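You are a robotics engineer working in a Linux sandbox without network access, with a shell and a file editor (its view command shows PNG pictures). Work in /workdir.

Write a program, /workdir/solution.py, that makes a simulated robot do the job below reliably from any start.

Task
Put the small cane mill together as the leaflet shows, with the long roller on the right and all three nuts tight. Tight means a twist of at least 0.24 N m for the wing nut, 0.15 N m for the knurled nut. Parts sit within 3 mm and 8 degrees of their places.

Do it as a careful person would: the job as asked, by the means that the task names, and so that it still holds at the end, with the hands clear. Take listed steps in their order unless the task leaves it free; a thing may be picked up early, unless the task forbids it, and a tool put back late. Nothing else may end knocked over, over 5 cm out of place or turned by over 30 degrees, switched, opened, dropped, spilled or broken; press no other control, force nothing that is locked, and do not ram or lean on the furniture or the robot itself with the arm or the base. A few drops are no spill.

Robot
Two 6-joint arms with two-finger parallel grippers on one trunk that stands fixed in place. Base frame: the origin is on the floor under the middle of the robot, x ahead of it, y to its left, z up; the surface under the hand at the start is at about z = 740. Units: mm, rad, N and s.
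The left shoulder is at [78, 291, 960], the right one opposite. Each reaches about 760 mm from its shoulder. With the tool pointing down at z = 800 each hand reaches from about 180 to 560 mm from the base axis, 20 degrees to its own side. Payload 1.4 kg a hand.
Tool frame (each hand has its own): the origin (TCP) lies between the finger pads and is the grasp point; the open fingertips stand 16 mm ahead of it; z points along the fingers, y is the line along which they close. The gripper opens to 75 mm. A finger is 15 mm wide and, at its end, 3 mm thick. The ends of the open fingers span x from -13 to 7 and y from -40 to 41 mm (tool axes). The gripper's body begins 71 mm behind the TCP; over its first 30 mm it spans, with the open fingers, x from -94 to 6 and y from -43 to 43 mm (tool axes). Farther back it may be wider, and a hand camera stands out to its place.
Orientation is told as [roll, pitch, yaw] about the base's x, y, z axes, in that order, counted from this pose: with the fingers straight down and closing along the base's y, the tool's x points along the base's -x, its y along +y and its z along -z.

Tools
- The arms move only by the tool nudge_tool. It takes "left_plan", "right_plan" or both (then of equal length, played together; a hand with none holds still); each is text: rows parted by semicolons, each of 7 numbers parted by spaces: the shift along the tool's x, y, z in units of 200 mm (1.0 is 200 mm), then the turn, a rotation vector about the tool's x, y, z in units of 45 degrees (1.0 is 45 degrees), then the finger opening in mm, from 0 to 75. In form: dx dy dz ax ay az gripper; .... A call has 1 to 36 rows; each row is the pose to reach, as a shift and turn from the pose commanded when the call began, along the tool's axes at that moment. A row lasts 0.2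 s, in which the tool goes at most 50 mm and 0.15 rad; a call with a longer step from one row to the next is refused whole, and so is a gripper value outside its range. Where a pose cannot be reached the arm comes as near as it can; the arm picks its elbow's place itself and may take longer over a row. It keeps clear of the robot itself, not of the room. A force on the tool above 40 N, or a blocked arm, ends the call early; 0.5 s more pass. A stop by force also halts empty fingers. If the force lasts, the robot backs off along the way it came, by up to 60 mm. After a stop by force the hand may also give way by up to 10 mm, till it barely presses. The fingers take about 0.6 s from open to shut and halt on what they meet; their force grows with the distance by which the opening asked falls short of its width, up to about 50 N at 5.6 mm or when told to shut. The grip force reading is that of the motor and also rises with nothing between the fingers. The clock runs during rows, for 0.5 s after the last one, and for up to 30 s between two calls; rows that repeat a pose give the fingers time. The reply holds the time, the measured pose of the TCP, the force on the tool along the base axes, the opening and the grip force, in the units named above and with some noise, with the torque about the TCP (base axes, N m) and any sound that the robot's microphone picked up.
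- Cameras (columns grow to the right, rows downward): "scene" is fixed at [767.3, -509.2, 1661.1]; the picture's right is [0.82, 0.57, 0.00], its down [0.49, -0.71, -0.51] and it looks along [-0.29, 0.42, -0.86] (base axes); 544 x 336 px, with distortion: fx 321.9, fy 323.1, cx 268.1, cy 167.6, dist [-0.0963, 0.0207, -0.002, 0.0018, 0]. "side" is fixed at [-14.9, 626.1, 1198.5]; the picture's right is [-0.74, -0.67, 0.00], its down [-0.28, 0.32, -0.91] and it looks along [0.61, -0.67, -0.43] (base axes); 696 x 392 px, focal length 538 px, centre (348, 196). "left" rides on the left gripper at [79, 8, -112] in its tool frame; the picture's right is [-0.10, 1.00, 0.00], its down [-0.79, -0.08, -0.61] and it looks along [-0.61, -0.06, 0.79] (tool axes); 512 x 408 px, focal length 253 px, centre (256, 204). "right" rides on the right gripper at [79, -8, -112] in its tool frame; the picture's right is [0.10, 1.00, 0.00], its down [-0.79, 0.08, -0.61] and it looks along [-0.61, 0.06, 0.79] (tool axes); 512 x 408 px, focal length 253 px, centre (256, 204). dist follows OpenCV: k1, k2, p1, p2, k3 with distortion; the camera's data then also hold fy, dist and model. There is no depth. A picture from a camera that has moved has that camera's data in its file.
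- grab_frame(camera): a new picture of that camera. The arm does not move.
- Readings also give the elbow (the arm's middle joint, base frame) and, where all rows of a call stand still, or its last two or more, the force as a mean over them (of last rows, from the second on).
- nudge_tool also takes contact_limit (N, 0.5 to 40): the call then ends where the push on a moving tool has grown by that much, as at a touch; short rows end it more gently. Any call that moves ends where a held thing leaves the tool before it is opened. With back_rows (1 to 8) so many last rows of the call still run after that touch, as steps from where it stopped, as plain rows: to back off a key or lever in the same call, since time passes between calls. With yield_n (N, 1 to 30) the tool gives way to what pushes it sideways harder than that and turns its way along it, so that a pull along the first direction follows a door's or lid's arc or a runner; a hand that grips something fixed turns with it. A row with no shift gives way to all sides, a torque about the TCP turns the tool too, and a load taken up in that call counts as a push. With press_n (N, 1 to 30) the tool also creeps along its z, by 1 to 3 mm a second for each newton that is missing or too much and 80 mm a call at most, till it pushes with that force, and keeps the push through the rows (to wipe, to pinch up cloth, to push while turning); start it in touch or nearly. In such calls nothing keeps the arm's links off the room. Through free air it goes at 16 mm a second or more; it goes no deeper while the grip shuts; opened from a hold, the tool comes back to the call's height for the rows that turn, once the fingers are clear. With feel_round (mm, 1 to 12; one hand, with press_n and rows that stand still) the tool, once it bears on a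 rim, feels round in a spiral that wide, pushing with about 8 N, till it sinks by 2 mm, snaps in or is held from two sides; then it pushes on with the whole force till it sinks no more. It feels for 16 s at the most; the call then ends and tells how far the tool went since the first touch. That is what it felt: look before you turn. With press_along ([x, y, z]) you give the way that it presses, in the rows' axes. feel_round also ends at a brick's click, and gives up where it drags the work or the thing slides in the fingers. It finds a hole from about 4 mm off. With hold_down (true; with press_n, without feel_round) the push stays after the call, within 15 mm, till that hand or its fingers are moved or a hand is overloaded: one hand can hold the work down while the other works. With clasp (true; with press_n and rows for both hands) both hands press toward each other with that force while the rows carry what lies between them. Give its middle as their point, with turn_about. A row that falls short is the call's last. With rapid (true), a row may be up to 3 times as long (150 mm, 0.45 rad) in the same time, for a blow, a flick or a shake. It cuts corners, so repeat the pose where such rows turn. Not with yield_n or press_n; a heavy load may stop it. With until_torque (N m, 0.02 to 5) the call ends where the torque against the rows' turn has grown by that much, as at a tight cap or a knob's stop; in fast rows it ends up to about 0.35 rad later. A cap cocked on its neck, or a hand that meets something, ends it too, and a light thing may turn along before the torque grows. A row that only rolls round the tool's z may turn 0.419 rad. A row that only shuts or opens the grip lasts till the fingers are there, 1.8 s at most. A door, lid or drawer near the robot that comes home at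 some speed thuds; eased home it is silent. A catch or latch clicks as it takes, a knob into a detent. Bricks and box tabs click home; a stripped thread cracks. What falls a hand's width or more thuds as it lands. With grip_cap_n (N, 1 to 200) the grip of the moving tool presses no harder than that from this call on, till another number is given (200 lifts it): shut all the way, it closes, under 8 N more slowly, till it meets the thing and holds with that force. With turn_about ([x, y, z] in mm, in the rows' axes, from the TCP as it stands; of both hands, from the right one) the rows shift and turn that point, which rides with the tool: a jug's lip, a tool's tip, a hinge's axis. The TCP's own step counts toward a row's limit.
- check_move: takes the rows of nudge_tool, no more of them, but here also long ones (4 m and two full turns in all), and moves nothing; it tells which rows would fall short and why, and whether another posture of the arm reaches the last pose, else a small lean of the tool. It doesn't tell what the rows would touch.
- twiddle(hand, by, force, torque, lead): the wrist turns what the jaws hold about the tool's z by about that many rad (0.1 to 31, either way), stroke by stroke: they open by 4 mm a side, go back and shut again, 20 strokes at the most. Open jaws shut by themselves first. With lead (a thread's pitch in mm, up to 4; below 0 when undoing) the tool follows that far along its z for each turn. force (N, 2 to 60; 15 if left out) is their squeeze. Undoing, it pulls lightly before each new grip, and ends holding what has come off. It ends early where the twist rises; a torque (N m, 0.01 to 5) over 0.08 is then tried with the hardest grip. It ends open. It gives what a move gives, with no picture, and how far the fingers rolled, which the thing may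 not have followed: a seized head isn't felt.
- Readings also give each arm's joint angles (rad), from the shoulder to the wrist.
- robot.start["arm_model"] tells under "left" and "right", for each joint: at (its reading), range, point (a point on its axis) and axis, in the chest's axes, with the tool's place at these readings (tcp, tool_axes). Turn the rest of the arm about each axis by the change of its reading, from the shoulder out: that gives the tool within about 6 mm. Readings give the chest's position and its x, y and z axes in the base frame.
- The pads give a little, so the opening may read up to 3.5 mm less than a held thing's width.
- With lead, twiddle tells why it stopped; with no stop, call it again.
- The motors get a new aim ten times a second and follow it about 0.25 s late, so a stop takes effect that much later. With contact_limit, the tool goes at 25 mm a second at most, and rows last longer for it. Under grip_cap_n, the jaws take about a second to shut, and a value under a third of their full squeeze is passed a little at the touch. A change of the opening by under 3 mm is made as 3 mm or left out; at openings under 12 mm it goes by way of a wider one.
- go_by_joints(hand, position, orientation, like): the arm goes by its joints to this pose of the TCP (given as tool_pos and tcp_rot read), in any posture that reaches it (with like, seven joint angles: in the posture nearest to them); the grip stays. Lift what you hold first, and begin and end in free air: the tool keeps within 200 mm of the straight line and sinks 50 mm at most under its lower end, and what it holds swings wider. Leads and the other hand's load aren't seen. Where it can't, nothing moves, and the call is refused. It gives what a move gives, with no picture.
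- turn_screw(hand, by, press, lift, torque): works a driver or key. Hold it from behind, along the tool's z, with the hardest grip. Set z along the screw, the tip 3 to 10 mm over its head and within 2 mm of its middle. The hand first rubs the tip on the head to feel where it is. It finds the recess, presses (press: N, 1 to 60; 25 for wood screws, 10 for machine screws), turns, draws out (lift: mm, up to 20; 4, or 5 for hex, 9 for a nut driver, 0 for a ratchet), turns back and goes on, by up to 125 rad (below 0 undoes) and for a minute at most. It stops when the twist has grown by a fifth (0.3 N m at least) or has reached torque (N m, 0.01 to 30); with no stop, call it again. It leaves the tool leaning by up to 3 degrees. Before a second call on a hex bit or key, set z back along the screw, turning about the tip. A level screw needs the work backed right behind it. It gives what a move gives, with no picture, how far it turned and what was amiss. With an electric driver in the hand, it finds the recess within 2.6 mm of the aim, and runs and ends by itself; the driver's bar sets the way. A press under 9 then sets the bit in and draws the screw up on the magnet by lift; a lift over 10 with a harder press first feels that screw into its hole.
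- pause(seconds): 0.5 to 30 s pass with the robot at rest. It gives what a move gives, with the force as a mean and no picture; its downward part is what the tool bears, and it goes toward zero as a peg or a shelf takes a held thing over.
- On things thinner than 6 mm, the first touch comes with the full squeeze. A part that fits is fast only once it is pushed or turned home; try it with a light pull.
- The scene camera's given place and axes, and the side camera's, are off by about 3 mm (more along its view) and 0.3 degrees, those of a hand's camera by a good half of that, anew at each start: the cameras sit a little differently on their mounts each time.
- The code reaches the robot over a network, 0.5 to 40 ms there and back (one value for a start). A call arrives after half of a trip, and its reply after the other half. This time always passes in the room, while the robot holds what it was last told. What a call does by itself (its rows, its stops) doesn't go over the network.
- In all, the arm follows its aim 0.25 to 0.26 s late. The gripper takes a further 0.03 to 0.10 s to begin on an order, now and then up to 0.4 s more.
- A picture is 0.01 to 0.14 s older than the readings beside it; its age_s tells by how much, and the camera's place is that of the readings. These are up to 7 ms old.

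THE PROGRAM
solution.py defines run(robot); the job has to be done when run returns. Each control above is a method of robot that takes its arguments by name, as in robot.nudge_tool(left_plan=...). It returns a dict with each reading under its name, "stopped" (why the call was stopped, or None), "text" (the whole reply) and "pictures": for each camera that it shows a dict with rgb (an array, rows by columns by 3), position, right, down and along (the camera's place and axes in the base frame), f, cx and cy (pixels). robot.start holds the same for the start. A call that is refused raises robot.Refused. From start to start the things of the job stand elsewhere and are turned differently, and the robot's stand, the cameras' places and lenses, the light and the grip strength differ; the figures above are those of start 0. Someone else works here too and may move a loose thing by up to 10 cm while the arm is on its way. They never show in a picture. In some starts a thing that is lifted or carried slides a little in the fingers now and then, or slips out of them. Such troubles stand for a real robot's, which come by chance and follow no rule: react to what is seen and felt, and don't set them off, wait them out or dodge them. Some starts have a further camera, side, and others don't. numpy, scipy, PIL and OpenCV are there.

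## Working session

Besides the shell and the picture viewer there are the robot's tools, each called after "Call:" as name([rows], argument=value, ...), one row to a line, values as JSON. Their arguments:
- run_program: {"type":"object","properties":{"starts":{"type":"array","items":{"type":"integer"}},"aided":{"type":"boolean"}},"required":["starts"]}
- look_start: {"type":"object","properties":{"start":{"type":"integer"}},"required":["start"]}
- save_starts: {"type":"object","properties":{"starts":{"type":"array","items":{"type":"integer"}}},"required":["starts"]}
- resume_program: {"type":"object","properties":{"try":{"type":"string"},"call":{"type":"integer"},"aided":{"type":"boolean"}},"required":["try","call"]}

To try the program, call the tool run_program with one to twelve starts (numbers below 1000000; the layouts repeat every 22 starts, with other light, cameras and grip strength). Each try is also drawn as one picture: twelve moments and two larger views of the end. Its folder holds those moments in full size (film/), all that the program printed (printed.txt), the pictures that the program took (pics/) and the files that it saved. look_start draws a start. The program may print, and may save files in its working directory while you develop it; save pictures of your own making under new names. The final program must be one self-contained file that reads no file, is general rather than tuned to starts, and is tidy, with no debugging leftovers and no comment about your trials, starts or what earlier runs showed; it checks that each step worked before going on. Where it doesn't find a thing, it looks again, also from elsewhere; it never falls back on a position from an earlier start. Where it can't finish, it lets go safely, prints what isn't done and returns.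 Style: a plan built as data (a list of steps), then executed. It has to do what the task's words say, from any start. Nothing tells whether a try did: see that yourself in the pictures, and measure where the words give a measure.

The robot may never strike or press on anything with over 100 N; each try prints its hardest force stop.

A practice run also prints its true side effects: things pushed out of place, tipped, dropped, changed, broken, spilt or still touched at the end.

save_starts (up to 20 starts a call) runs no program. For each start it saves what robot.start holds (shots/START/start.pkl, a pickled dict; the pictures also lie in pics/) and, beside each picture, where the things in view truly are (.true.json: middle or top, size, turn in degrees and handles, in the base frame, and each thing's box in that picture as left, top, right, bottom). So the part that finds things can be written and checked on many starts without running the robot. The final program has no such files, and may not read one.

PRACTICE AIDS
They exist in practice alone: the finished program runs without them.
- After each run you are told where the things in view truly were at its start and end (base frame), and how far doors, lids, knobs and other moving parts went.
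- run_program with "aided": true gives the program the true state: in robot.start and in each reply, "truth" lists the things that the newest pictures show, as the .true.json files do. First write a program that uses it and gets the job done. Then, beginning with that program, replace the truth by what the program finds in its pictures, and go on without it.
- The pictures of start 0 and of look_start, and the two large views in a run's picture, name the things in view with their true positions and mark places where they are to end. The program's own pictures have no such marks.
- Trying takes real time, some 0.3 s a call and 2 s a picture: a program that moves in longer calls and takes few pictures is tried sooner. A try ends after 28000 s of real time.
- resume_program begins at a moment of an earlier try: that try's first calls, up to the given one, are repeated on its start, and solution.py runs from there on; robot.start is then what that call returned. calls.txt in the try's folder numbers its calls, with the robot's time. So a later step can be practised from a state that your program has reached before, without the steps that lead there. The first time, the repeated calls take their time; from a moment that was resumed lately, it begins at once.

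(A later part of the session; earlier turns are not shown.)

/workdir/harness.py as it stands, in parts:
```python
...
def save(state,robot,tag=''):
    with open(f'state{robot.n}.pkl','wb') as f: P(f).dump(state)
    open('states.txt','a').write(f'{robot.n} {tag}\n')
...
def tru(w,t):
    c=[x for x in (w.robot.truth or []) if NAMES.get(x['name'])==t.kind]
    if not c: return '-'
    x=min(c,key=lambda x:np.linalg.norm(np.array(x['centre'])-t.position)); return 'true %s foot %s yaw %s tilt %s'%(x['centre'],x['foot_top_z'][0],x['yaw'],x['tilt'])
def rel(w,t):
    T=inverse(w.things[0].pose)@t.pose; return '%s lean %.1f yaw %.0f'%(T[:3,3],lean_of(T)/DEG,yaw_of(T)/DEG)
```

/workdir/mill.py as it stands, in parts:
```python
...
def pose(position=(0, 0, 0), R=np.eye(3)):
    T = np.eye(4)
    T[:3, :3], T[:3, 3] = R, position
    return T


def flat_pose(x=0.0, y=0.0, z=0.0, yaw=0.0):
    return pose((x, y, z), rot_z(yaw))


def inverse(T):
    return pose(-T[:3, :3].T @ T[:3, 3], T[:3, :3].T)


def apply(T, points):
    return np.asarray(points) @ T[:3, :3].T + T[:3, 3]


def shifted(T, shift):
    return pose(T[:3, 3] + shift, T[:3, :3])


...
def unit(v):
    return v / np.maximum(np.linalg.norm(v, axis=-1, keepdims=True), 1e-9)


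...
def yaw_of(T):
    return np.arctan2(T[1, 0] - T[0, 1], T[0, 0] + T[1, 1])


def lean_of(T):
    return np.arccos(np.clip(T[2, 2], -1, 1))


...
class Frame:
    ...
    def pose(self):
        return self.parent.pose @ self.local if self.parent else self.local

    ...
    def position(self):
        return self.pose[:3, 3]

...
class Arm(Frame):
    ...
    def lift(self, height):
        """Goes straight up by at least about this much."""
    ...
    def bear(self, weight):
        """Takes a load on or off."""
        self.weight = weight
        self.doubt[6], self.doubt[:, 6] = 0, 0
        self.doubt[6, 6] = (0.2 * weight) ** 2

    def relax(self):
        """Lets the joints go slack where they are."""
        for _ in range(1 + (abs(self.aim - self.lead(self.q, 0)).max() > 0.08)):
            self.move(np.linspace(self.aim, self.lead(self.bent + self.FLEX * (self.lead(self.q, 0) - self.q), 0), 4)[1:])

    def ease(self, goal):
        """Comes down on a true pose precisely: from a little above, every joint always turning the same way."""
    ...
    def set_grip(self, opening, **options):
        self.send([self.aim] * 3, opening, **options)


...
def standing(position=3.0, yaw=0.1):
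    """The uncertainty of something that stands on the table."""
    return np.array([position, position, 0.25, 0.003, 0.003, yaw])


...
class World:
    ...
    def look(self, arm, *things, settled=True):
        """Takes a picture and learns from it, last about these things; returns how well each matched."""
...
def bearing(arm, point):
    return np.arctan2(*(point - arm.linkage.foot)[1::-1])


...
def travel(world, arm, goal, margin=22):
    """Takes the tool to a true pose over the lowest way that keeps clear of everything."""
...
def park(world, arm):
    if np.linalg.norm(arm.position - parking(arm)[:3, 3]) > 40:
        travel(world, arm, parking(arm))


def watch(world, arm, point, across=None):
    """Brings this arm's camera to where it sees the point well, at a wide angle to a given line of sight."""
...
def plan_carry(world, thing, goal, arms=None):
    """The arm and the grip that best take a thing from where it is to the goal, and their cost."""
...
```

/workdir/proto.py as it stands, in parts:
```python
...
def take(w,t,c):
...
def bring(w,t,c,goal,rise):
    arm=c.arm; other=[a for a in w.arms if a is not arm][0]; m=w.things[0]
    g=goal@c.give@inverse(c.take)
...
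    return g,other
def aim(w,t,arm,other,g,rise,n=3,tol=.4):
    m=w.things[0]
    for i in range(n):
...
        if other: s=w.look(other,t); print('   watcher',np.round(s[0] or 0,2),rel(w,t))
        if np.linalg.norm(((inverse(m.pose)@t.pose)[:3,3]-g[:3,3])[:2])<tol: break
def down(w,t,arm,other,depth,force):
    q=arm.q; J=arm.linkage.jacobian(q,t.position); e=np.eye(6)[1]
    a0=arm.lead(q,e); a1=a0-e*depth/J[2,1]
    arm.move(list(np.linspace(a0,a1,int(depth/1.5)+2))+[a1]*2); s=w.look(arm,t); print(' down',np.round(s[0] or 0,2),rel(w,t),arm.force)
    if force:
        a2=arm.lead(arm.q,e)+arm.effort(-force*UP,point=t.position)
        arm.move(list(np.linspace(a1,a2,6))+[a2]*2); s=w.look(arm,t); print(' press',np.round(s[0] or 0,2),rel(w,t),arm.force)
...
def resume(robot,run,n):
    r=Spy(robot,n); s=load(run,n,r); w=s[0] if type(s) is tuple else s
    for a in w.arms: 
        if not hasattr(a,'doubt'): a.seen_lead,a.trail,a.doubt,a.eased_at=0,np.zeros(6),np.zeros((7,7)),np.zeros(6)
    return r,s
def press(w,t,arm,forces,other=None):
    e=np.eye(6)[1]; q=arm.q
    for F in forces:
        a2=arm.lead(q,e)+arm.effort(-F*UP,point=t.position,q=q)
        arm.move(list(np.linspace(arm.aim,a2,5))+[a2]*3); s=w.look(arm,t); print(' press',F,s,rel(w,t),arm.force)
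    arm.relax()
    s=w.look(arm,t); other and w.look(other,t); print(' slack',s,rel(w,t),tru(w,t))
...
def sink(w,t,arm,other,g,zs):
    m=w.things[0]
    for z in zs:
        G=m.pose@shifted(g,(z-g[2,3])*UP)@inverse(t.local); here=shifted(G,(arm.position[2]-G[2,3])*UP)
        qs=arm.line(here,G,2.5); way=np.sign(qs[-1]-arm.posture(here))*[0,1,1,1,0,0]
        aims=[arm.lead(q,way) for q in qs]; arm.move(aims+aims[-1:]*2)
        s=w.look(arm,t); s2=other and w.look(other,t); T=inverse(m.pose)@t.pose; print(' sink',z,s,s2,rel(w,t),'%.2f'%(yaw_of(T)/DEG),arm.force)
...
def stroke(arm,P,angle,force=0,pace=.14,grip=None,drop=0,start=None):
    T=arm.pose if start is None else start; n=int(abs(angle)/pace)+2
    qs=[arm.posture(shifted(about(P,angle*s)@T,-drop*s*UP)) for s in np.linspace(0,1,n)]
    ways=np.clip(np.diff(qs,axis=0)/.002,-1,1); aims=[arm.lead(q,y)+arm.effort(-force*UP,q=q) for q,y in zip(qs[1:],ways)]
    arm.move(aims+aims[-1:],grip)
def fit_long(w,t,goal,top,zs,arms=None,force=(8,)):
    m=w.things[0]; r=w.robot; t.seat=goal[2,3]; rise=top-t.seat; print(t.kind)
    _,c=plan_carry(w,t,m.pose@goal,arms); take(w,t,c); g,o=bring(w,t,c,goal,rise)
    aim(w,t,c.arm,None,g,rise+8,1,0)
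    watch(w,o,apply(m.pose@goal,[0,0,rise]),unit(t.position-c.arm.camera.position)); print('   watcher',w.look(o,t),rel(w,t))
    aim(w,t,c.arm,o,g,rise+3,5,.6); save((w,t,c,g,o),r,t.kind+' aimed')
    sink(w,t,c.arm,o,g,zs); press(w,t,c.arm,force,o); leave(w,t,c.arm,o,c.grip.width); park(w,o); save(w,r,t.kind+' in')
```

```bash
cd /workdir && cat src/70_routes.py src/75_grips.py && cat harness.py proto.py solution.py
```

```text
# ------------------------------------------------------------------------------------ routes

def grip_pose(point, heading, tilt):
    """The tool's pose with the middle of its fingertips at this point."""
    R = tool_axes(heading, tilt)
    return pose(point - R @ NIB, R)


def bearing(arm, point):
    return np.arctan2(*(point - arm.linkage.foot)[1::-1])


def strain(arm, T):
    """How awkward this tool pose is for the arm; infinite if it is out of reach."""
    q = arm.posture(T)
    ends = np.minimum(q - Linkage.LOW, Linkage.HIGH - q)
    if arm.linkage.room(q) < 0.06:
        return np.inf
    return (max(0, 1.15 - q[2]) / 0.25) ** 2 + ((np.maximum(0.25 - ends, 0) / 0.15) ** 2).sum() + 0.3 * (q[4] - QUARTER) ** 2


class Room:
    """Tells how far a hand, and what it holds, stays from everything else."""

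    REACH = 40.0

    def __init__(self, world, arm, opening=None, ignore=(), alone=False):
        opening = arm.opening if opening is None else opening
        self.parts = [(part.shape, pose((0, side * opening, 0))) for part, side in zip(arm.parts, (-0.5, 0.5, 0, 0))]
        if arm.held and arm.held not in ignore:
            self.parts.append((arm.held.shape, arm.held.local))
        others = [part for other in world.arms if other is not arm and not alone for part in other.parts]
        self.bodies = [(thing.shape, inverse(thing.pose)) for thing in world.things + others
                       if thing is not arm.held and thing not in ignore]

    def add(self, shape, T):
        self.bodies.append((shape, inverse(T)))
        return self

    def gaps(self, T):
        """The free space round each of the hand's parts when the tool stands at this pose."""
        gaps = []
        for part, local in self.parts:
            P = T @ local
            least = min(self.REACH, (part.skin @ P[2, :3]).min() + P[2, 3] - TABLE)
            for shape, back in self.bodies:
                if np.linalg.norm(apply(back @ P, part.centre) - shape.centre) < shape.radius + part.radius + least:
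                    least = min(least, shape.gap(apply(back @ P, part.skin), max(least, 0)))
            gaps.append(least)
        return np.array(gaps)

    def crowding(self, T):
        gaps = self.gaps(T)
        return np.inf if gaps.min() < -0.5 else ((np.maximum([12, 12, 25, 25] - gaps[:4], 0) / 8) ** 2).sum()


def cheapest(options, extra):
    """Of (cost, choice) pairs, the one that costs least once the extra cost of its choice is added."""
    best = (np.inf, None)
    for cost, choice in sorted(options, key=lambda option: option[0]):
        if cost >= best[0]:
            break
        cost += extra(choice)
        if cost < best[0]:
            best = (cost, choice)
    return best


def stride(arm, a, b, pace):
    """Postures from a to b, at most about this many millimetres apart and closer at both ends."""
    step = difference(arm.linkage.forward(a), arm.linkage.forward(b))
    count = int(1.5 * max(np.linalg.norm(step[:3]), 250 * np.linalg.norm(step[3:]), 200 * abs(b - a).max()) / pace) + 1
    return [a + (b - a) * (1 - np.cos(angle)) / 2 for angle in np.linspace(0, np.pi, count + 1)[1:]]


def raised(arm, q, level):
    """A posture with the tool lifted to this height, and drawn in as far as that takes."""
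    T = arm.true_pose(q)
    if level < T[2, 3] + 5:
        return q
    inward = unit((arm.linkage.foot - T[:3, 3]) * [1, 1, 0])
    postures = [arm.posture(shifted(T, (level - T[2, 3]) * UP + way * inward)) for way in range(0, 150, 10)]
    return next((each for each in postures if each[2] > min(q[2], 0.75)), postures[-1]).clip(Linkage.LOW + 0.04, Linkage.HIGH - 0.04)


def travel(world, arm, goal, margin=22):
    """Takes the tool to a true pose over the lowest way that keeps clear of everything."""
    room, start, end = Room(world, arm), arm.q, arm.posture(goal)
    ends = [(T[:3, 3], room.gaps(T)) for T in (arm.pose, goal)]
    home = arm.posture(parking(arm))

    def squeeze(corners):
        worst = 0
        for q in (q for a, b in zip(corners, corners[1:]) for q in stride(arm, a, b, 22)):
            T = arm.true_pose(q)
            needed = np.min([gaps + 0.25 * np.linalg.norm(T[:3, 3] - at) - 3 for at, gaps in ends], 0)
            worst = max(worst, (np.minimum(needed, margin) - room.gaps(T)).max())
            if worst > 12:
                return np.inf
        return worst

    low = min(at[2] for at, _ in ends)
    ways = [(0.01 * (level - low) + 3 * len(via), [start, raised(arm, start, level), *via, raised(arm, end, level), end])
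            for level in np.arange(low, max(low, 1080) + 1, 25) for via in ([], [home])]
    _, corners = cheapest(ways, squeeze)
    if corners is None:
        raise Trouble(f'no free way for the {arm.side} arm')
    arm.follow([q for a, b in zip(corners, corners[1:]) if a is not b for q in stride(arm, a, b, 30)])


def parking(arm):
    return pose((300, -380 * arm.linkage.sign, 1020), tool_axes(0, 0))


def park(world, arm):
    if np.linalg.norm(arm.position - parking(arm)[:3, 3]) > 40:
        travel(world, arm, parking(arm))


def watch(world, arm, point, across=None):
    """Brings this arm's camera to where it sees the point well, at a wide angle to a given line of sight."""
    room = Room(world, arm)
    ring = point + np.array([(12 * np.cos(a), 12 * np.sin(a), 3) for a in np.arange(8) * np.pi / 4])

    def view(T):
        eye = apply(T, arm.camera.local[:3, 3])
        hidden = sum(shape.hides(apply(back, ring), apply(back, eye), 2) for shape, back in room.bodies) > 0
        least = room.gaps(T).min()
        return np.inf if least < 20 else 6 * hidden.mean() + (room.REACH - least) / 8

    options = []
    for turn, tilt, ahead in itertools.product(range(-75, 76, 15), range(0, 61, 12), (80, 110, 140, 180)):
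        R = tool_axes(bearing(arm, point) + turn * DEG, tilt * DEG)
        T = pose(point - ahead * R[:, 2], R)
        sight = unit(point - apply(T, arm.camera.local[:3, 3]))
        alike = 0 if across is None else 5 * (sight @ across) ** 2
        options.append((strain(arm, T) / 2 + ahead / 50 + alike + abs(tilt - 30) / 30, T))
    _, T = cheapest(options, view)
    if T is not None:
        travel(world, arm, T)
    return T is not None


# ------------------------------------------------------------------------------------- grips

# Where the fingertips go on a thing, the headings that the tool may take there, and the width they meet.
Grip = namedtuple('Grip', 'point headings width')
ROUND, SQUARE = np.arange(24) * 15 * DEG, np.arange(4) * QUARTER
GRIPS = {
    'strainer': [Grip((0, 0, 17), ROUND, 28.6)],
    'bush': [Grip((0, 0, 13.5), ROUND, 25.8)],
    'short roller': [Grip((0, 0, 88), SQUARE, 8.2)],
    'long roller': [Grip((0, 0, 92), SQUARE, 8.2)],
    'plate': [Grip((0, 0, 0), SQUARE[::2], 32)],
    'wing nut': [Grip((0, 0, 4), SQUARE[::2], 17)],
    'gear': [Grip((0, 0, 12), SQUARE, 17)],
    'crank': [Grip((42, 0, 4), [heading], 11) for heading in SQUARE[::2]],
    'knurled nut': [Grip((0, 0, 5), ROUND, 25.4)],
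}
WEIGHTS = {'short roller': 5.5, 'long roller': 5.6, 'plate': 4.0, 'crank': 1.3, 'gear': 0.8, 'bush': 0.4}
Carry = namedtuple('Carry', 'arm grip take give')


def plan_carry(world, thing, goal, arms=None):
    """The arm and the grip that best take a thing from where it is to the goal, and their cost."""
    rooms = {}

    def best_pose(arm, grip, tilt, S):
        if (arm, grip.width) not in rooms:
            rooms[arm, grip.width] = Room(world, arm, grip.width + 16, [thing], alone=True)
        poses = [grip_pose(apply(S, grip.point), yaw_of(S) + heading, tilt) for heading in grip.headings]
        return [(max(strain(arm, T), strain(arm, shifted(T, 40 * UP))), T) for T in poses], rooms[arm, grip.width].crowding

    options = []
    for arm, grip, tilt in itertools.product(arms or world.arms, GRIPS[thing.kind], np.arange(0, 61, 5) * DEG):
        ends = [best_pose(arm, grip, tilt, S) for S in (thing.pose, goal)]
        options.append((((tilt - 0.4) / 0.4) ** 2, arm, grip, ends))
    best = (np.inf, None)
    for cost, arm, grip, ends in sorted(options, key=lambda o: o[0] + sum(min(c for c, _ in end[0]) for end in o[3])):
        if cost + sum(min(c for c, _ in end[0]) for end in ends) < best[0]:
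            (a, take), (b, give) = (cheapest(*end) for end in ends)
            if cost + a + b < best[0]:
                best = (cost + a + b, Carry(arm, grip, inverse(thing.pose) @ take, inverse(goal) @ give))
    return best


from dev import *
import io,json,re,traceback
class Spy:
    def __init__(s,r,n=0): s.r,s.n,s.start,s.Refused,s.truth,s.last,s.clock=r,n,r.start,r.Refused,r.start.get('truth'),None,0
    def __getattr__(s,k):
        f=getattr(s.r,k)
        def g(**kw):
            s.n+=1; r=f(**kw); s.truth=r.get('truth') or s.truth
            if 'clock' in r: s.clock=r['clock']; s.last=r
            if r.get('stopped'): print('  #%d stopped:'%s.n,r['stopped'])
            return r
        return g
class P(pickle.Pickler):
    def persistent_id(s,o):
        if isinstance(o,Spy): return 'robot'
        if isinstance(o,Shape): return next(k for k,v in SHAPES.items() if v is o)
def save(state,robot,tag=''):
    with open(f'state{robot.n}.pkl','wb') as f: P(f).dump(state)
    open('states.txt','a').write(f'{robot.n} {tag}\n')
def load(run,n,robot=None):
    class U(pickle.Unpickler):
        def persistent_load(s,k): return robot if k=='robot' else SHAPES[k]
    return U(open(f'/workdir/runs/{run}/state{n}.pkl','rb')).load()
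_look=World.look; _shoot=World.shoot
def shoot(w,arm):
    w.pic=_shoot(w,arm); return w.pic
def look(w,arm,*things,**kw):
    r=_look(w,arm,*things,**kw); p=w.pic; w.pic=None
    with open('looks.pkl','ab') as f: pickle.dump(dict(png=cv2.imencode('.jpg',p.rgb[:,:,::-1],[1,97,cv2.IMWRITE_JPEG_SAMPLING_FACTOR,cv2.IMWRITE_JPEG_SAMPLING_FACTOR_444])[1],lens=dict(f=p.focal,cx=p.middle[0]+.5,cy=p.middle[1]+.5),n=w.robot.n,side=arm.side,cam=p.camera.pose,shares=r,focus=[(t.kind,t.pose) for t in things],things=[(t.kind,t.pose) for t in w.things],hands=[(t.kind,t.pose) for a in w.arms for t in a.parts if not(t.kind=='camera' and a is arm)]),f)
    return r
World.shoot,World.look=shoot,look
def start_no(): return int(re.search(r'start(\d+)',os.getcwd()).group(1))
def cheat_survey(robot):
    w=World(robot)
    for a in w.arms: a.jump(a.posture(parking(a)))
    a=w.right; a.follow(stride(a,a.q,a.posture(pose((390,-130,970),tool_axes(12*DEG,0))),30)); p=w.shoot(a); w.pic=None
    assert w.find_mill(p)
    for n,T in truth_of(start_no()): w.admit(n,T)
    for t in w.things[1:]: w.belief.loosen(t.slot,[8,8,0,0,0,0])
    w.look(a); park(w,a); a=w.left
    a.follow(stride(a,a.q,a.posture(pose((390,130,970),tool_axes(-12*DEG,0))),30)); w.look(a); w.look(a); park(w,a)
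    return w
def tru(w,t):
    c=[x for x in (w.robot.truth or []) if NAMES.get(x['name'])==t.kind]
    if not c: return '-'
    x=min(c,key=lambda x:np.linalg.norm(np.array(x['centre'])-t.position)); return 'true %s foot %s yaw %s tilt %s'%(x['centre'],x['foot_top_z'][0],x['yaw'],x['tilt'])
def rel(w,t):
    T=inverse(w.things[0].pose)@t.pose; return '%s lean %.1f yaw %.0f'%(T[:3,3],lean_of(T)/DEG,yaw_of(T)/DEG)
from harness import *
def upright(T): return flat_pose(*T[:3,3],yaw_of(T))
def at_grip(t,c): return shifted(upright(t.pose)@c.take,apply(t.pose,c.grip.point)-apply(upright(t.pose),c.grip.point))
def take(w,t,c):
    arm,grip=c.arm,c.grip; arm.grip=grip.width+20
    park(w,[a for a in w.arms if a is not arm][0])
    rise=t.shape.high[2]-grip.point[2]+18
    if t.kind=='crank': rise=40
    travel(w,arm,shifted(at_grip(t,c),rise*UP)); print(' hover',w.look(arm,t))
    if refind(w,t): travel(w,arm,shifted(at_grip(t,c),rise*UP)); print(' hover',w.look(arm,t))
    arm.glide(shifted(at_grip(t,c),15*UP)); w.look(arm,t)
    for i in range(4):
        e=arm.ease(at_grip(t,c)); s=w.look(arm,t)
        miss=apply(inverse(t.pose)@arm.pose,NIB)-grip.point; print(' ease',miss,s)
        if np.linalg.norm(miss)<1.5: break
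    arm.set_grip(0); print(' shut',arm.opening,w.look(arm,t),apply(inverse(t.pose)@arm.pose,NIB)-grip.point)
    t.hand_to(arm,[.1]*3+[.004]*3); arm.held=t; arm.bear(WEIGHTS.get(t.kind,0.1)); l0=t.local
    arm.lift(40); print(' lifted',arm.opening,w.look(arm,t,settled=False),difference(l0,t.local),t.position,arm.force)
def bring(w,t,c,goal,rise):
    arm=c.arm; other=[a for a in w.arms if a is not arm][0]; m=w.things[0]
    g=goal@c.give@inverse(c.take)
    travel(w,arm,shifted(m.pose@g@inverse(t.local),(rise+20)*UP)); print(' over',w.look(arm,t,settled=False),rel(w,t))
    return g,other
def aim(w,t,arm,other,g,rise,n=3,tol=.4):
    m=w.things[0]
    for i in range(n):
        e=arm.ease(shifted(m.pose@g@inverse(t.local),rise*UP)); s=w.look(arm,t); print(' aim w%.1f'%arm.weight,np.round(s[0] or 0,2),rel(w,t))
        if other: s=w.look(other,t); print('   watcher',np.round(s[0] or 0,2),rel(w,t))
        if np.linalg.norm(((inverse(m.pose)@t.pose)[:3,3]-g[:3,3])[:2])<tol: break
def down(w,t,arm,other,depth,force):
    q=arm.q; J=arm.linkage.jacobian(q,t.position); e=np.eye(6)[1]
    a0=arm.lead(q,e); a1=a0-e*depth/J[2,1]
    arm.move(list(np.linspace(a0,a1,int(depth/1.5)+2))+[a1]*2); s=w.look(arm,t); print(' down',np.round(s[0] or 0,2),rel(w,t),arm.force)
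    if force:
        a2=arm.lead(arm.q,e)+arm.effort(-force*UP,point=t.position)
        arm.move(list(np.linspace(a1,a2,6))+[a2]*2); s=w.look(arm,t); print(' press',np.round(s[0] or 0,2),rel(w,t),arm.force)
def leave(w,t,arm,other,width):
    assert abs(inverse(w.things[0].pose)@t.pose)[2,3]<t.seat+3
    arm.bear(0); arm.relax(); arm.set_grip(width+12); t.hand_to(w.things[0],[.5]*3+[.02]*3); arm.held=None
    s=w.look(arm,t); print(' open',np.round(s[0] or 0,2),rel(w,t))
    arm.glide(shifted(arm.pose,(t.position[2]+t.shape.high[2]+20-apply(arm.pose,NIB)[2])*UP)); s=w.look(arm,t); other and w.look(other,t); print(' left',np.round(s[0] or 0,2),rel(w,t),tru(w,t))
def fit_part(w,kind,p,rise,t=None,force=8,go=True):
    m=w.things[0]; r=w.robot
    t=t or [t for t in w.all(kind) if t.parent is None][0]; goal=flat_pose(*p); print(kind); t.seat=p[2]
    _,c=plan_carry(w,t,m.pose@goal); take(w,t,c); save((w,t,c),r,kind+' taken'); g,o=bring(w,t,c,goal,rise)
    aim(w,t,c.arm,None,g,rise+8,1,0)
    watch(w,o,apply(m.pose@goal,[0,0,rise]),unit(t.position-c.arm.camera.position)); print('   watcher',w.look(o,t),rel(w,t))
    aim(w,t,c.arm,o,g,rise+3,5,.6); save((w,t,c,g,o),r,kind+' aimed')
    if go: down(w,t,c.arm,o,rise+5,0); press(w,t,c.arm,force,o); leave(w,t,c.arm,o,c.grip.width); park(w,o); save(w,r,kind+' in'); print(r.clock,r.n)
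def resume(robot,run,n):
    r=Spy(robot,n); s=load(run,n,r); w=s[0] if type(s) is tuple else s
    for a in w.arms: 
        if not hasattr(a,'doubt'): a.seen_lead,a.trail,a.doubt,a.eased_at=0,np.zeros(6),np.zeros((7,7)),np.zeros(6)
    return r,s
def press(w,t,arm,forces,other=None):
    e=np.eye(6)[1]; q=arm.q
    for F in forces:
        a2=arm.lead(q,e)+arm.effort(-F*UP,point=t.position,q=q)
        arm.move(list(np.linspace(arm.aim,a2,5))+[a2]*3); s=w.look(arm,t); print(' press',F,s,rel(w,t),arm.force)
    arm.relax()
    s=w.look(arm,t); other and w.look(other,t); print(' slack',s,rel(w,t),tru(w,t))
def refind(w,t):
    w.robot.grab_frame(camera='scene')
    c=[true_pose(x)[1] for x in w.robot.truth if NAMES.get(x['name'])==t.kind]; T=min(c,key=lambda T:np.linalg.norm(T[:3,3]-t.position))
    if np.linalg.norm(T[:3,3]-t.position)>15: t.put(None,T,standing(8)); print('refound',T[:3,3]); return True
def sink(w,t,arm,other,g,zs):
    m=w.things[0]
    for z in zs:
        G=m.pose@shifted(g,(z-g[2,3])*UP)@inverse(t.local); here=shifted(G,(arm.position[2]-G[2,3])*UP)
        qs=arm.line(here,G,2.5); way=np.sign(qs[-1]-arm.posture(here))*[0,1,1,1,0,0]
        aims=[arm.lead(q,way) for q in qs]; arm.move(aims+aims[-1:]*2)
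        s=w.look(arm,t); s2=other and w.look(other,t); T=inverse(m.pose)@t.pose; print(' sink',z,s,s2,rel(w,t),'%.2f'%(yaw_of(T)/DEG),arm.force)
def about(P,a): return pose(P)@pose(R=rot_z(a))@pose(-P)
def stroke(arm,P,angle,force=0,pace=.14,grip=None,drop=0,start=None):
    T=arm.pose if start is None else start; n=int(abs(angle)/pace)+2
    qs=[arm.posture(shifted(about(P,angle*s)@T,-drop*s*UP)) for s in np.linspace(0,1,n)]
    ways=np.clip(np.diff(qs,axis=0)/.002,-1,1); aims=[arm.lead(q,y)+arm.effort(-force*UP,q=q) for q,y in zip(qs[1:],ways)]
    arm.move(aims+aims[-1:],grip)
def fit_long(w,t,goal,top,zs,arms=None,force=(8,)):
    m=w.things[0]; r=w.robot; t.seat=goal[2,3]; rise=top-t.seat; print(t.kind)
    _,c=plan_carry(w,t,m.pose@goal,arms); take(w,t,c); g,o=bring(w,t,c,goal,rise)
    aim(w,t,c.arm,None,g,rise+8,1,0)
    watch(w,o,apply(m.pose@goal,[0,0,rise]),unit(t.position-c.arm.camera.position)); print('   watcher',w.look(o,t),rel(w,t))
    aim(w,t,c.arm,o,g,rise+3,5,.6); save((w,t,c,g,o),r,t.kind+' aimed')
    sink(w,t,c.arm,o,g,zs); press(w,t,c.arm,force,o); leave(w,t,c.arm,o,c.grip.width); park(w,o); save(w,r,t.kind+' in')
import sys; sys.path.insert(0,'/workdir')
from proto import *
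def run(robot):
    r,(w,t,a,z,yaw)=resume(robot,'022_start0',457); m=w.things[0]; P=apply(m.pose,[0,-85.1,0])
    a.set_grip(0); stroke(a,P,-45*DEG,pace=.05); print(a.moment); a.relax(); a.set_grip(52); a.lift(40); t.put(m,flat_pose(0,-85.1,128.5,yaw-25*DEG),[.3,.3,.3,.01,.01,.2])
    G=sorted(w.all('gear'),key=lambda t:-t.position[1])
    fit_long(w,G[0],flat_pose(0,24,129,-30*DEG),149,(142,125))
    fit_long(w,G[1],flat_pose(0,-24,129,45*DEG),174,(164,154,140,125))
```

```bash
cd /workdir && cat dev.py ov.py sub.py det1.py plan1.py build.py show.py; cat runs/024_start0/states.txt; ls runs; ls shots/0 shots/0/*
```

```text
import os; os.environ['OPENBLAS_NUM_THREADS']='1'
import sys,pickle,time,copy; sys.path.insert(0,'/workdir')
import mill
from mill import *
from show import mont
np.set_printoptions(precision=2,suppress=True,linewidth=220)
NAMES={'brass bush':'bush','short roller':'short roller','long roller':'long roller','mill gear':'gear','bridge plate':'plate','mill crank':'crank','drain strainer':'strainer','wing nut':'wing nut','knurled nut':'knurled nut','bridge rest':'rest','drilled block':'block'}
def true_pose(t):
    k=NAMES.get(t['name']); T=flat_pose(*t['centre'][:2],t['foot_top_z'][0],t['yaw']*DEG)
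    return k,(T@pose([-52,0,0]) if k=='crank' else T)
def overlay(w,pic,scale=2,things=None,box=None):
    im=cv2.resize((255*(pic.rgb[:,:,::-1]/255.)**.6).astype(np.uint8),None,fx=scale,fy=scale,interpolation=cv2.INTER_CUBIC)
    for t in things or w.things+pic.camera.parent.fingers:
        f=w.fitter(pic,t.shape,t); f.MOST=900; P=f.visible(t.pose)[0]
        for p in (pic.project(apply(t.pose,P))[0]+.5)*scale-.5: cv2.circle(im,(int(p[0]*16),int(p[1]*16)),int(min(16,5*scale)),(255,0,255),-1,cv2.LINE_AA,4)
    im=np.ascontiguousarray(im[::-1,::-1])
    return im if box is None else im[int(box[1]*scale):int(box[3]*scale),int(box[0]*scale):int(box[2]*scale)]
class Fake:
    def __init__(s,start): s.start=start
def replay(w,e):
    a=getattr(w,e['side']); a.q,a.aim,a.opening=e['q'],e['aim'],e['opening']
    for f,s in zip(a.fingers,(-.5,.5)): f.local=pose((0,s*a.opening,0))
    a.catch_up(); return a,Picture(e['pic'],a.camera)
def truth_of(k):
    import json,glob
    return [true_pose(t) for t in json.load(open(f'/workdir/shots/{k%22}/pics/000_scene.true.json'))['things'] if t['name'] in NAMES]
def looks(run):
    import glob
    d=glob.glob(f'/workdir/runs/{int(run):03d}_*')[0]; L={}
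    with open(d+'/looks.pkl','rb') as f:
        while True:
            try: e=pickle.load(f); L[e['n']]=e
            except EOFError: return L
class Cam: pass
def pic_of(e):
    c=Cam(); c.pose=e['cam']; return Picture(dict(rgb=cv2.imdecode(e['png'],1)[:,:,::-1],**e['lens']),c)
def screens(e,T): return [(SHAPES[a],b) for a,b in e['things']+e['hands'] if abs(b-T).max()>1e-6]
def draw(p,items,scr,s=4,centre=None,b=40,col=(255,0,255)):
    im=cv2.resize((255*(p.rgb[:,:,::-1]/255.)**.6).astype(np.uint8),None,fx=s,fy=s,interpolation=cv2.INTER_CUBIC)
    for k,T in items:
        f=Fitter(p,SHAPES[k],[x for x in scr if abs(x[1]-T).max()>1e-6]); f.MOST=700 if k=='mill' else 260
        for x in (p.project(apply(T,f.visible(T)[0]))[0]+.5)*s-.5: cv2.circle(im,(int(x[0]*16),int(x[1]*16)),16,col,-1,cv2.LINE_AA,4)
    if centre is not None:
        u=np.clip(p.project(centre)[0],b,p.size-b); im=im[int((u[1]-b)*s):int((u[1]+b)*s),int((u[0]-b)*s):int((u[0]+b)*s)]
    return np.ascontiguousarray(im[::-1,::-1])
# python3 ov.py RUN n1 n2 ... [-s scale] [-b halfbox] : overlays round the focus thing
from dev import *
import glob,json,argparse
ap=argparse.ArgumentParser(); ap.add_argument('run'); ap.add_argument('ns',nargs='*',type=int); ap.add_argument('-s',type=float,default=3); ap.add_argument('-b',type=int,default=60); ap.add_argument('-c',type=int,default=3); ap.add_argument('-r',action='store_true'); A=ap.parse_args()
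d=glob.glob(f'runs/{int(A.run):03d}_*')[0]; L={}
with open(d+'/looks.pkl','rb') as f:
    while True:
        try: e=pickle.load(f); L[e['n']]=e
        except EOFError: break
if not A.ns: print(' '.join('%d%s'%(n,e['side'][0]) for n,e in L.items())); sys.exit()
class C: pass
ims=[];labs=[]
for n in A.ns:
    n=min(L,key=lambda m:abs(m-n)); e=L[n]; c=C(); c.pose=e['cam']
    p=Picture(dict(rgb=cv2.imdecode(e['png'],1)[:,:,::-1],**e['lens']),c); s=A.s
    im=cv2.resize((255*(p.rgb[:,:,::-1]/255.)**.6).astype(np.uint8),None,fx=s,fy=s,interpolation=cv2.INTER_CUBIC)
    for i,(k,T) in enumerate([] if A.r else e['things']+e['hands'][:2]+e['hands'][3:6]):
        if k in('palm','camera'): continue
        f=Fitter(p,SHAPES[k],[(SHAPES[a],b) for a,b in e['things']+e['hands'] if b is not T]); f.MOST=700 if k=='mill' else 260
        for x in (p.project(apply(T,f.visible(T)[0]))[0]+.5)*s-.5: cv2.circle(im,(int(x[0]*16),int(x[1]*16)),int(min(14,6*s)),(255,0,255),-1,cv2.LINE_AA,4)
    if e['focus'] and A.b:
        k,T=e['focus'][0]; u=p.project(apply(T,SHAPES[k].centre))[0]; u=np.clip(u,A.b,p.size-A.b); im=im[int((u[1]-A.b)*s):int((u[1]+A.b)*s),int((u[0]-A.b)*s):int((u[0]+A.b)*s)]
    ims.append(np.ascontiguousarray(im[::-1,::-1])); labs.append('%d%s %s'%(n,e['side'][0],[x and round(float(x),2) for x in e['shares']]))
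mont(ims,'v/a.png',min(A.c,len(ims)),labels=labs)
def sub(f,a,b,n=1):
    import glob
    f=glob.glob(f'/workdir/src/{f}*')[0] if f[0].isdigit() else f
    s=open(f).read(); assert a in s,(f,a); open(f,'w').write(s.replace(a,b,n))
def span(f,a,b,new):
    import glob
    f=glob.glob(f'/workdir/src/{f}*')[0] if f[0].isdigit() else f
    s=open(f).read(); i=s.index(a); j=s.index(b,i+1) if b else len(s); open(f,'w').write(s[:i]+new+s[j:])
from dev import *
class Rep(Fake):
    def grab_frame(s,camera): return dict(pictures={camera:s.pic})
def shot(w,e,park):
    for a in w.arms: a.q=a.aim=park[a.side]
    a=getattr(w,e['side']); a.q,a.aim,a.opening=e['q'],e['aim'],e['opening']
    for f,s in zip(a.fingers,(-.5,.5)): f.local=pose((0,s*a.opening,0))
    w.robot.pic=e['pic']; return w.shoot(a)
ALL=['plate','crank','gear','gear','long roller','short roller','block','bush','bush','knurled nut','strainer','wing nut','wing nut']
for k in [int(a) for a in sys.argv[1:]] or range(11):
    st,log=pickle.load(open(f'runs/010_start{k}/log.pkl','rb')); w=World(Rep(st)); park={a.side:a.posture(pose((300,-400*a.linkage.sign,1020),tool_axes(0,0))) for a in w.arms}
    t0=time.time(); pics=[]
    for i in (6,7,5,1,2,0):
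        p=shot(w,log[i],park); pics.append(p)
        if not w.things:
            if not w.find_mill(p): print('no mill',i); pics.pop(); continue
        f=w.sight(p,w.things[0])
        if not f or f.share<.5: print('mill?',i,f and f.share)
    t1=time.time(); miss=w.search(ALL,pics); out=[]
    tr={tuple(t['centre']):true_pose(t) for e in log for t in e['truth'] if t['name'] in NAMES}
    for t in w.things[1:]:
        d,T=min(((np.linalg.norm(T[:3,3]-t.position),T) for n,T in tr.values() if n==t.kind),key=lambda x:x[0])
        per=STANCES[t.kind].period
        out.append('%s %.0f'%(t.kind[:5],d)+('/%.0f'%(wrap(yaw_of(T)-yaw_of(t.pose),per)/DEG) if per else ''))
    print(k,'%.1fs %.1fs'%(t1-t0,time.time()-t1),w.things[0].position,miss,' '.join(out))
from dev import *
M=pickle.load(open('mills.pkl','rb'))
STEPS=[('strainer',(-59.1,0,39.6,0)),('bush',(0,24,40.5,0)),('bush',(0,-24,40.5,0)),('short roller',(0,24,45.5,-30)),('long roller',(0,-24,45.5,45)),('plate',(0,0,118.2,90)),('wing nut',(0,85.1,142,0)),('wing nut',(0,-85.1,142,0)),('gear',(0,24,129,-30)),('gear',(0,-24,129,45)),('crank',(0,-24,147.5,45)),('knurled nut',(0,-24,172,0))]
def ht(T): z=T[:3,2]; return round(np.arctan2(-T[0,1],T[1,1])/DEG),round(np.arccos(-z[2])/DEG)
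def mk(k):
    w=World(Fake(pickle.load(open(f'shots/{k}/start.pkl','rb'))))
    m=Thing(w.belief,'mill',None,M[k%22]); w.things=[m]
    for n,T in truth_of(k): w.admit(n,T)
    return w,m
if __name__=='__main__':
  for k in [int(a) for a in sys.argv[1:]] or range(22):
    w,m=mk(k); out=[]; t0=time.time()
    for kind,p in STEPS:
        G=m.pose@flat_pose(*p[:3],p[3]*DEG); c=[t for t in w.all(kind) if t.parent is None]
        if not c: out.append('-'); continue
        t=max(c,key=lambda t:t.position[1]); cost,c=plan_carry(w,t,G)
        out.append('%s:%s'%(kind[:2],'X' if c is None else '%s%.0f %d,%d/%d'%(c.arm.side[0],cost,ht(t.pose@c.take)[0],*ht(G@c.give))))
        t.put(m,inverse(m.pose)@G,[0]*6)
    print(k,'%.0fs'%(time.time()-t0),' | '.join(out))
import glob
open('/workdir/mill.py','w').write(''.join(open(f).read() for f in sorted(glob.glob('/workdir/src/*.py'))).rstrip()+'\n')
import sys,cv2,numpy as np
def mont(files,out,cols=2,scale=1.0,crop=None,labels=None):
    ims=[]
    for i,f in enumerate(files):
        im=cv2.imread(f) if isinstance(f,str) else f
        if crop: im=im[crop[1]:crop[3],crop[0]:crop[2]]
        if scale!=1: im=cv2.resize(im,None,fx=scale,fy=scale,interpolation=cv2.INTER_CUBIC if scale>1 else cv2.INTER_AREA)
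        im=im.copy()
        if labels: cv2.putText(im,str(labels[i]),(3,14),0,0.5,(0,255,255),1,cv2.LINE_AA)
        ims.append(im)
    h=max(i.shape[0] for i in ims);w=max(i.shape[1] for i in ims)
    rows=(len(ims)+cols-1)//cols
    M=np.zeros((rows*h,cols*w,3),np.uint8)
    for k,i in enumerate(ims):
        M[k//cols*h:k//cols*h+i.shape[0],k%cols*w:k%cols*w+i.shape[1]]=i
    cv2.imwrite(out,M)
493 gear aimed
512 gear in
544 gear aimed
569 gear in
003_start0
004_start0
005_start0
006_start0
007_start0
008_start0
009_start0
010_start0
010_start1
010_start10
010_start2
010_start3
010_start4
010_start5
010_start6
010_start7
010_start8
010_start9
011_start0
012_start0
013_start0
014_start0
015_start0
016_start0
017_start0
018_start0
019_start0
020_start0
021_start0
022_start0
023_start0
024_start0
shots/0/start.pkl

shots/0:
pics
start.pkl

shots/0/pics:
000_left.json
000_left.png
000_left.true.json
000_right.json
000_right.png
000_right.true.json
000_scene.json
000_scene.png
000_scene.true.json
000_side.json
000_side.png
000_side.true.json
```

View /workdir/start0/pics/000_scene.png

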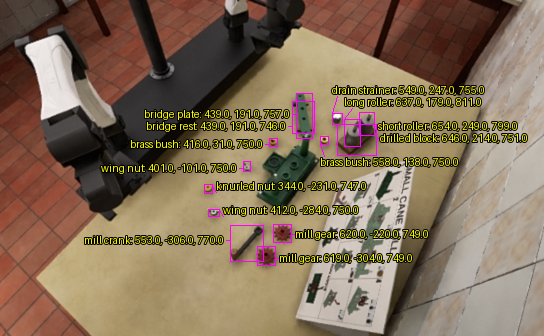

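```bash
cd /workdir && ls v | head -50; ls runs/024_start0 runs/024_start0/film; cat shots/0/pics/000_scene.true.json | head -c 3000
```

```text
a.png
b.png
c.png
runs/024_start0:
calls.txt
film
film.png
looks.pkl
pics
printed.txt
solution.py
state493.pkl
state512.pkl
state544.pkl
state569.pkl
states.txt

runs/024_start0/film:
00_864s.png
01_864s.png
02_881s.png
03_881s.png
04_930s.png
05_930s.png
06_953s.png
07_953s.png
08_1006s.png
09_1006s.png
10_1022s.png
11_1022s.png
{"time_s": 0.0, "things": [{"name": "brass bush", "centre": [416.0, 31.0, 750.0], "size": [25.0, 25.0, 20.0], "yaw": -126.0, "tilt": 0, "foot_top_z": [740.0, 760.0], "box": [269, 138, 277, 146]}, {"name": "short roller", "centre": [654.0, 249.0, 799.0], "size": [44.0, 44.0, 102.0], "yaw": -104.0, "tilt": 0, "foot_top_z": [748.0, 850.0], "box": [359, 112, 374, 135]}, {"name": "mill gear", "centre": [620.0, -220.0, 749.0], "size": [54.0, 54.0, 19.0], "yaw": -90.0, "tilt": 0, "foot_top_z": [740.0, 759.0], "box": [273, 224, 291, 242]}, {"name": "brass bush", "centre": [558.0, 138.0, 750.0], "size": [25.0, 25.0, 20.0], "yaw": -115.0, "tilt": 0, "foot_top_z": [740.0, 760.0], "box": [320, 136, 328, 144]}, {"name": "long roller", "centre": [637.0, 179.0, 811.0], "size": [44.0, 44.0, 127.0], "yaw": -104.0, "tilt": 0, "foot_top_z": [748.0, 875.0], "box": [344, 119, 360, 146]}, {"name": "mill gear", "centre": [619.0, -304.0, 749.0], "size": [54.0, 54.0, 19.0], "yaw": -97.0, "tilt": 0, "foot_top_z": [740.0, 759.0], "box": [257, 246, 275, 265]}, {"name": "bridge plate", "centre": [439.0, 191.0, 757.0], "size": [200.0, 32.0, 10.0], "yaw": -51.0, "tilt": 0, "foot_top_z": [752.0, 762.0], "box": [296, 93, 312, 138]}, {"name": "mill crank", "centre": [553.0, -306.0, 770.0], "size": [124.0, 23.0, 60.0], "yaw": -95.0, "tilt":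 0, "foot_top_z": [740.0, 800.0], "box": [230, 225, 263, 261]}, {"name": "drain strainer", "centre": [549.0, 247.0, 755.0], "size": [29.0, 29.0, 30.0], "yaw": -99.0, "tilt": 0, "foot_top_z": [740.0, 770.0], "box": [332, 113, 342, 124]}, {"name": "wing nut", "centre": [401.0, -101.0, 750.0], "size": [36.0, 17.0, 21.0], "yaw": -23.0, "tilt": 0, "foot_top_z": [740.0, 761.0], "box": [243, 161, 250, 171]}, {"name": "wing nut", "centre": [412.0, -284.0, 750.0], "size": [36.0, 17.0, 21.0], "yaw": 30.0, "tilt": 0, "foot_top_z": [740.0, 761.0], "box": [208, 209, 219, 216]}, {"name": "knurled nut", "centre": [344.0, -231.0, 747.0], "size": [24.0, 24.0, 14.0], "yaw": -108.0, "tilt": 0, "foot_top_z": [740.0, 754.0], "box": [204, 184, 212, 193]}, {"name": "bridge rest", "centre": [439.0, 191.0, 746.0], "size": [132.0, 60.0, 12.0], "yaw": -51.0, "tilt": 0, "foot_top_z": [740.0, 752.0], "box": [292, 101, 314, 133]}, {"name": "drilled block", "centre": [646.0, 214.0, 751.0], "size": [140.0, 60.0, 22.0], "yaw": -104.0, "tilt": 0, "foot_top_z": [740.0, 762.0], "box": [337, 124, 376, 155]}]}
```

```bash
cd /workdir && cat > solution.py <<'EOF'
import sys; sys.path.insert(0,'/workdir')
from proto import *
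def run(robot):
    r,w=resume(robot,'024_start0',569); m=w.things[0]; a=w.right
    for t in w.things: print(t.kind,t.position,t.parent is m)
    t=w.all('crank')[0]
    GR=GRIPS['crank']; GRIPS['crank']=[Grip((102.1,0,28),[h],22.4) for h in ROUND]
    spot=flat_pose(400,-330,740,0)
    cost,c=plan_carry(w,t,spot,[a]); print(cost,c.grip); take(w,t,c)
    travel(w,a,shifted(spot@inverse(t.local),30*UP)); print(w.look(a,t,settled=False),t.position,lean_of(t.pose)/DEG)
    a.ease(shifted(spot@inverse(t.local),5*UP)); print(w.look(a,t),t.position,lean_of(t.pose)/DEG)
    down(w,t,a,None,8,0); a.bear(0); a.relax(); a.set_grip(40); t.put(None,flat_pose(*t.position[:2],740,yaw_of(t.pose)),standing()); a.held=None
    print(w.look(a,t),t.position,tru(w,t)); a.lift(50)
    GRIPS['crank']=GR; save(w,r,'crank relayed')
    fit_long(w,t,flat_pose(0,-24,148,45*DEG),174,(168,163,155,144))
EOF
```

```text
(no output)
```

Call:
resume_program(try="024_start0", call=569, aided=true)

```text
start 0: the program ran to its end; ended at 1141 s after 83 calls; force stops 0; side effects: none; picture: runs/025_start0/film.png
truly, at the start (base frame, mm): brass bush middle [416.0, 31.0, 750.0], turned -126.0 degrees; short roller middle [654.0, 249.0, 799.0], turned -104.0 degrees; mill gear middle [620.0, -220.0, 749.0], turned -90.0 degrees; brass bush middle [558.0, 138.0, 750.0], turned -115.0 degrees; long roller middle [637.0, 179.0, 811.0], turned -104.0 degrees; mill gear middle [619.0, -304.0, 749.0], turned -97.0 degrees; bridge plate middle [439.0, 191.0, 757.0], turned -51.0 degrees; mill crank middle [553.0, -306.0, 770.0], turned -95.0 degrees; drain strainer middle [549.0, 247.0, 755.0], turned -99.0 degrees; wing nut middle [401.0, -101.0, 750.0], turned -23.0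 degrees; wing nut middle [412.0, -284.0, 750.0], turned 30.0 degrees; knurled nut middle [344.0, -231.0, 747.0], turned -108.0 degrees; bridge rest middle [439.0, 191.0, 746.0], turned -51.0 degrees; drilled block middle [646.0, 214.0, 751.0], turned -104.0 degrees
truly, at the end (base frame, mm): brass bush middle [535.0, -75.0, 791.0], turned 156.0 degrees; short roller middle [535.0, -26.0, 838.0], turned -119.0 degrees; mill gear middle [536.0, -26.0, 880.0], turned -30.0 degrees; brass bush middle [535.0, -26.0, 791.0], turned -127.0 degrees; long roller middle [535.0, -75.0, 851.0], turned -135.0 degrees; mill gear middle [535.0, -75.0, 880.0], turned -45.0 degrees; bridge plate middle [535.0, -51.0, 863.0], turned -90.0 degrees; mill crank middle [573.0, -36.0, 914.0], turned 45.0 degrees; drain strainer middle [475.0, -50.0, 795.0], turned -139.0 degrees; wing nut middle [401.0, -101.0, 750.0], turned -23.0 degrees; wing nut middle [535.0, -135.0, 879.0], turned 48.0 degrees; knurled nut middle [344.0, -231.0, 747.0], turned -108.0 degrees; cane mill leaflet middle [823.0, -170.0, 873.0], turned -77.0 degrees; bridge rest middle [440.0, 191.0, 746.0], turned -51.0 degrees; drilled block middle [642.0, 215.0, 751.0], turned -105.0 degrees
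 [529.85 -75.13 787.94] True
gear [530.56 -74.83 870.24] True
plate [530.95 -51.7  858.19] True
crank [ 550.82 -255.67  740.19] False
strainer [470.56 -50.37 779.96] True
wing nut [ 395.74 -100.25  740.18] False
wing nut [ 529.35 -136.28  868.5 ] True
knurled nut [ 337.56 -230.32  739.75] False
rest [437.46 192.51 739.87] False
block [644.1  213.57 739.83] False
0.053313236279425885 Grip(point=(102.1, 0, 28), headings=[np.float64(1.5707963267948966)], width=22.4)
 hover [0.83]
 ease [0.56 2.93 2.36] [0.82]
 ease [-0.85 -1.    1.68] [0.82]
 ease [-0.1   1.27 -0.9 ] [0.83]
 ease [ 0.61  0.78 -0.16] [0.83]
 shut 21.8 [0.81] [ 0.02  0.57 -0.1 ]
 lifted 21.8 [0.81] [0.07 0.03 0.01 0.   0.   0.  ] [ 548.28 -255.38  775.3 ] [ 3.2  0.1 -2.6]
[0.71] [ 402.6  -333.58  769.42] 0.5505433231500437
[0.68] [ 402.18 -329.31  745.33] 0.8550300027619908
 down 0.69 [-128.69 -279.43    0.43] lean 0.1 yaw 0 [-9.4  2.5  2.5]
[0.72] [ 398.42 -328.47  740.06] true [458.0, -328.0, 770.0] foot 740.0 yaw 1.0 tilt 0
crank
 hover [0.81]
 ease [-2.77  1.25 -1.91] [0.73]
 ease [ 0.38 -0.37 -0.69] [0.77]
 shut 11.2 [0.59] [ 0.6   0.17 -0.72]
 lifted 11.2 [0.64] [ 0.01 -0.03 -0.1  -0.    0.    0.  ] [ 396.08 -328.3   779.37] [ 0.8  0.  -2.2]
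 over [0.64] [ -3.07 -27.22 194.15] lean 0.7 yaw 45
 aim w1.3 0.65 [ -0.28 -24.95 179.65] lean 0.3 yaw 45
   watcher [0.69] [  0.58 -23.98 179.17] lean 0.3 yaw 45
 aim w1.3 0.66 [  0.03 -22.5  178.51] lean 0.1 yaw 45
   watcher 0.67 [  0.19 -22.29 178.31] lean 0.2 yaw 45
 aim w1.3 0.65 [ -0.08 -23.53 176.57] lean 0.3 yaw 45
   watcher 0.67 [  0.04 -23.36 176.39] lean 0.4 yaw 45
 aim w1.3 0.64 [  0.96 -23.91 176.74] lean 0.1 yaw 45
   watcher 0.69 [  0.79 -24.11 176.88] lean 0.3 yaw 45
 aim w1.3 0.66 [ -0.25 -24.2  179.97] lean 0.2 yaw 45
   watcher 0.7 [ -0.13 -24.   179.83] lean 0.3 yaw 45
 sink 168 [0.64] [0.68] [  0.08 -23.75 168.64] lean 0.3 yaw 45 45.10 [ 0.5 -0.1  2.2]
 sink 163 [0.6] [0.68] [  0.8  -23.44 164.31] lean 0.4 yaw 45 45.16 [ 0.4 -0.4  2.5]
 sink 155 [0.59] [0.65] [ -0.22 -23.9  156.26] lean 0.4 yaw 45 45.13 [ 0.1 -0.9  2.5]
 sink 144 [0.58] [0.62] [  1.27 -23.13 148.75] lean 0.7 yaw 45 45.18 [3.9 2.1 6.5]
 press 8 [0.61] [  1.06 -23.37 148.26] lean 0.7 yaw 45 [-4.9 -1.3  8.6]
 slack [0.59] [  1.22 -23.21 148.48] lean 0.8 yaw 45 true [573.0, -37.0, 918.0] foot 887.0 yaw 45.0 tilt 1
 open 0.59 [  0.98 -23.32 149.29] lean 6.1 yaw 45
 left 0.67 [  0.08 -24.08 149.82] lean 6.4 yaw 45 true [573.0, -36.0, 914.0] foot 876.0 yaw 45.0 tilt 7
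```

```bash
cd /workdir && cat runs/025_start0/states.txt; N=$(tail -1 runs/025_start0/states.txt | cut -d' ' -f1); cat > solution.py <<EOF
import sys; sys.path.insert(0,'/workdir')
from proto import *
def run(robot):
    r,w=resume(robot,'025_start0',$N); m=w.things[0]; a=w.right; cr=w.all('crank')[0]
    t=w.all('knurled nut')[0]; goal=flat_pose(0,-24,166)
    GRIPS['knurled nut']=[Grip((0,0,4),ROUND,25.4)]
    _,c=plan_carry(w,t,m.pose@goal,[a]); take(w,t,c); g,o=bring(w,t,c,goal,8)
    aim(w,t,a,None,g,16,1,0)
    watch(w,o,apply(m.pose@goal,[0,0,8]),unit(t.position-a.camera.position)); print('   watcher',w.look(o,t),rel(w,t))
    aim(w,t,a,o,g,11,5,.6); save((w,t,c,g,o),r,t.kind+' aimed')
    sink(w,t,a,o,g,(170,164)); press(w,t,a,(5,),o); park(w,o); save((w,t,c,g),r,'on')
    T=a.pose; print('heading',np.arctan2(-T[0,1],T[1,1])/DEG,'tilt',np.arccos(-T[2,2])/DEG,bearing(a,t.position)/DEG)
    P=apply(m.pose,[0,-24,0])
    for i in range(3):
        stroke(a,P,-20*DEG,3); print(a.moment,w.look(a,t),rel(w,t),'crank',rel(w,cr),tru(w,t),tru(w,cr))
    save((w,t,c,g),r,'turned')
EOF
echo $N
```

```text
596 crank relayed
627 crank aimed
652 crank in
652
```

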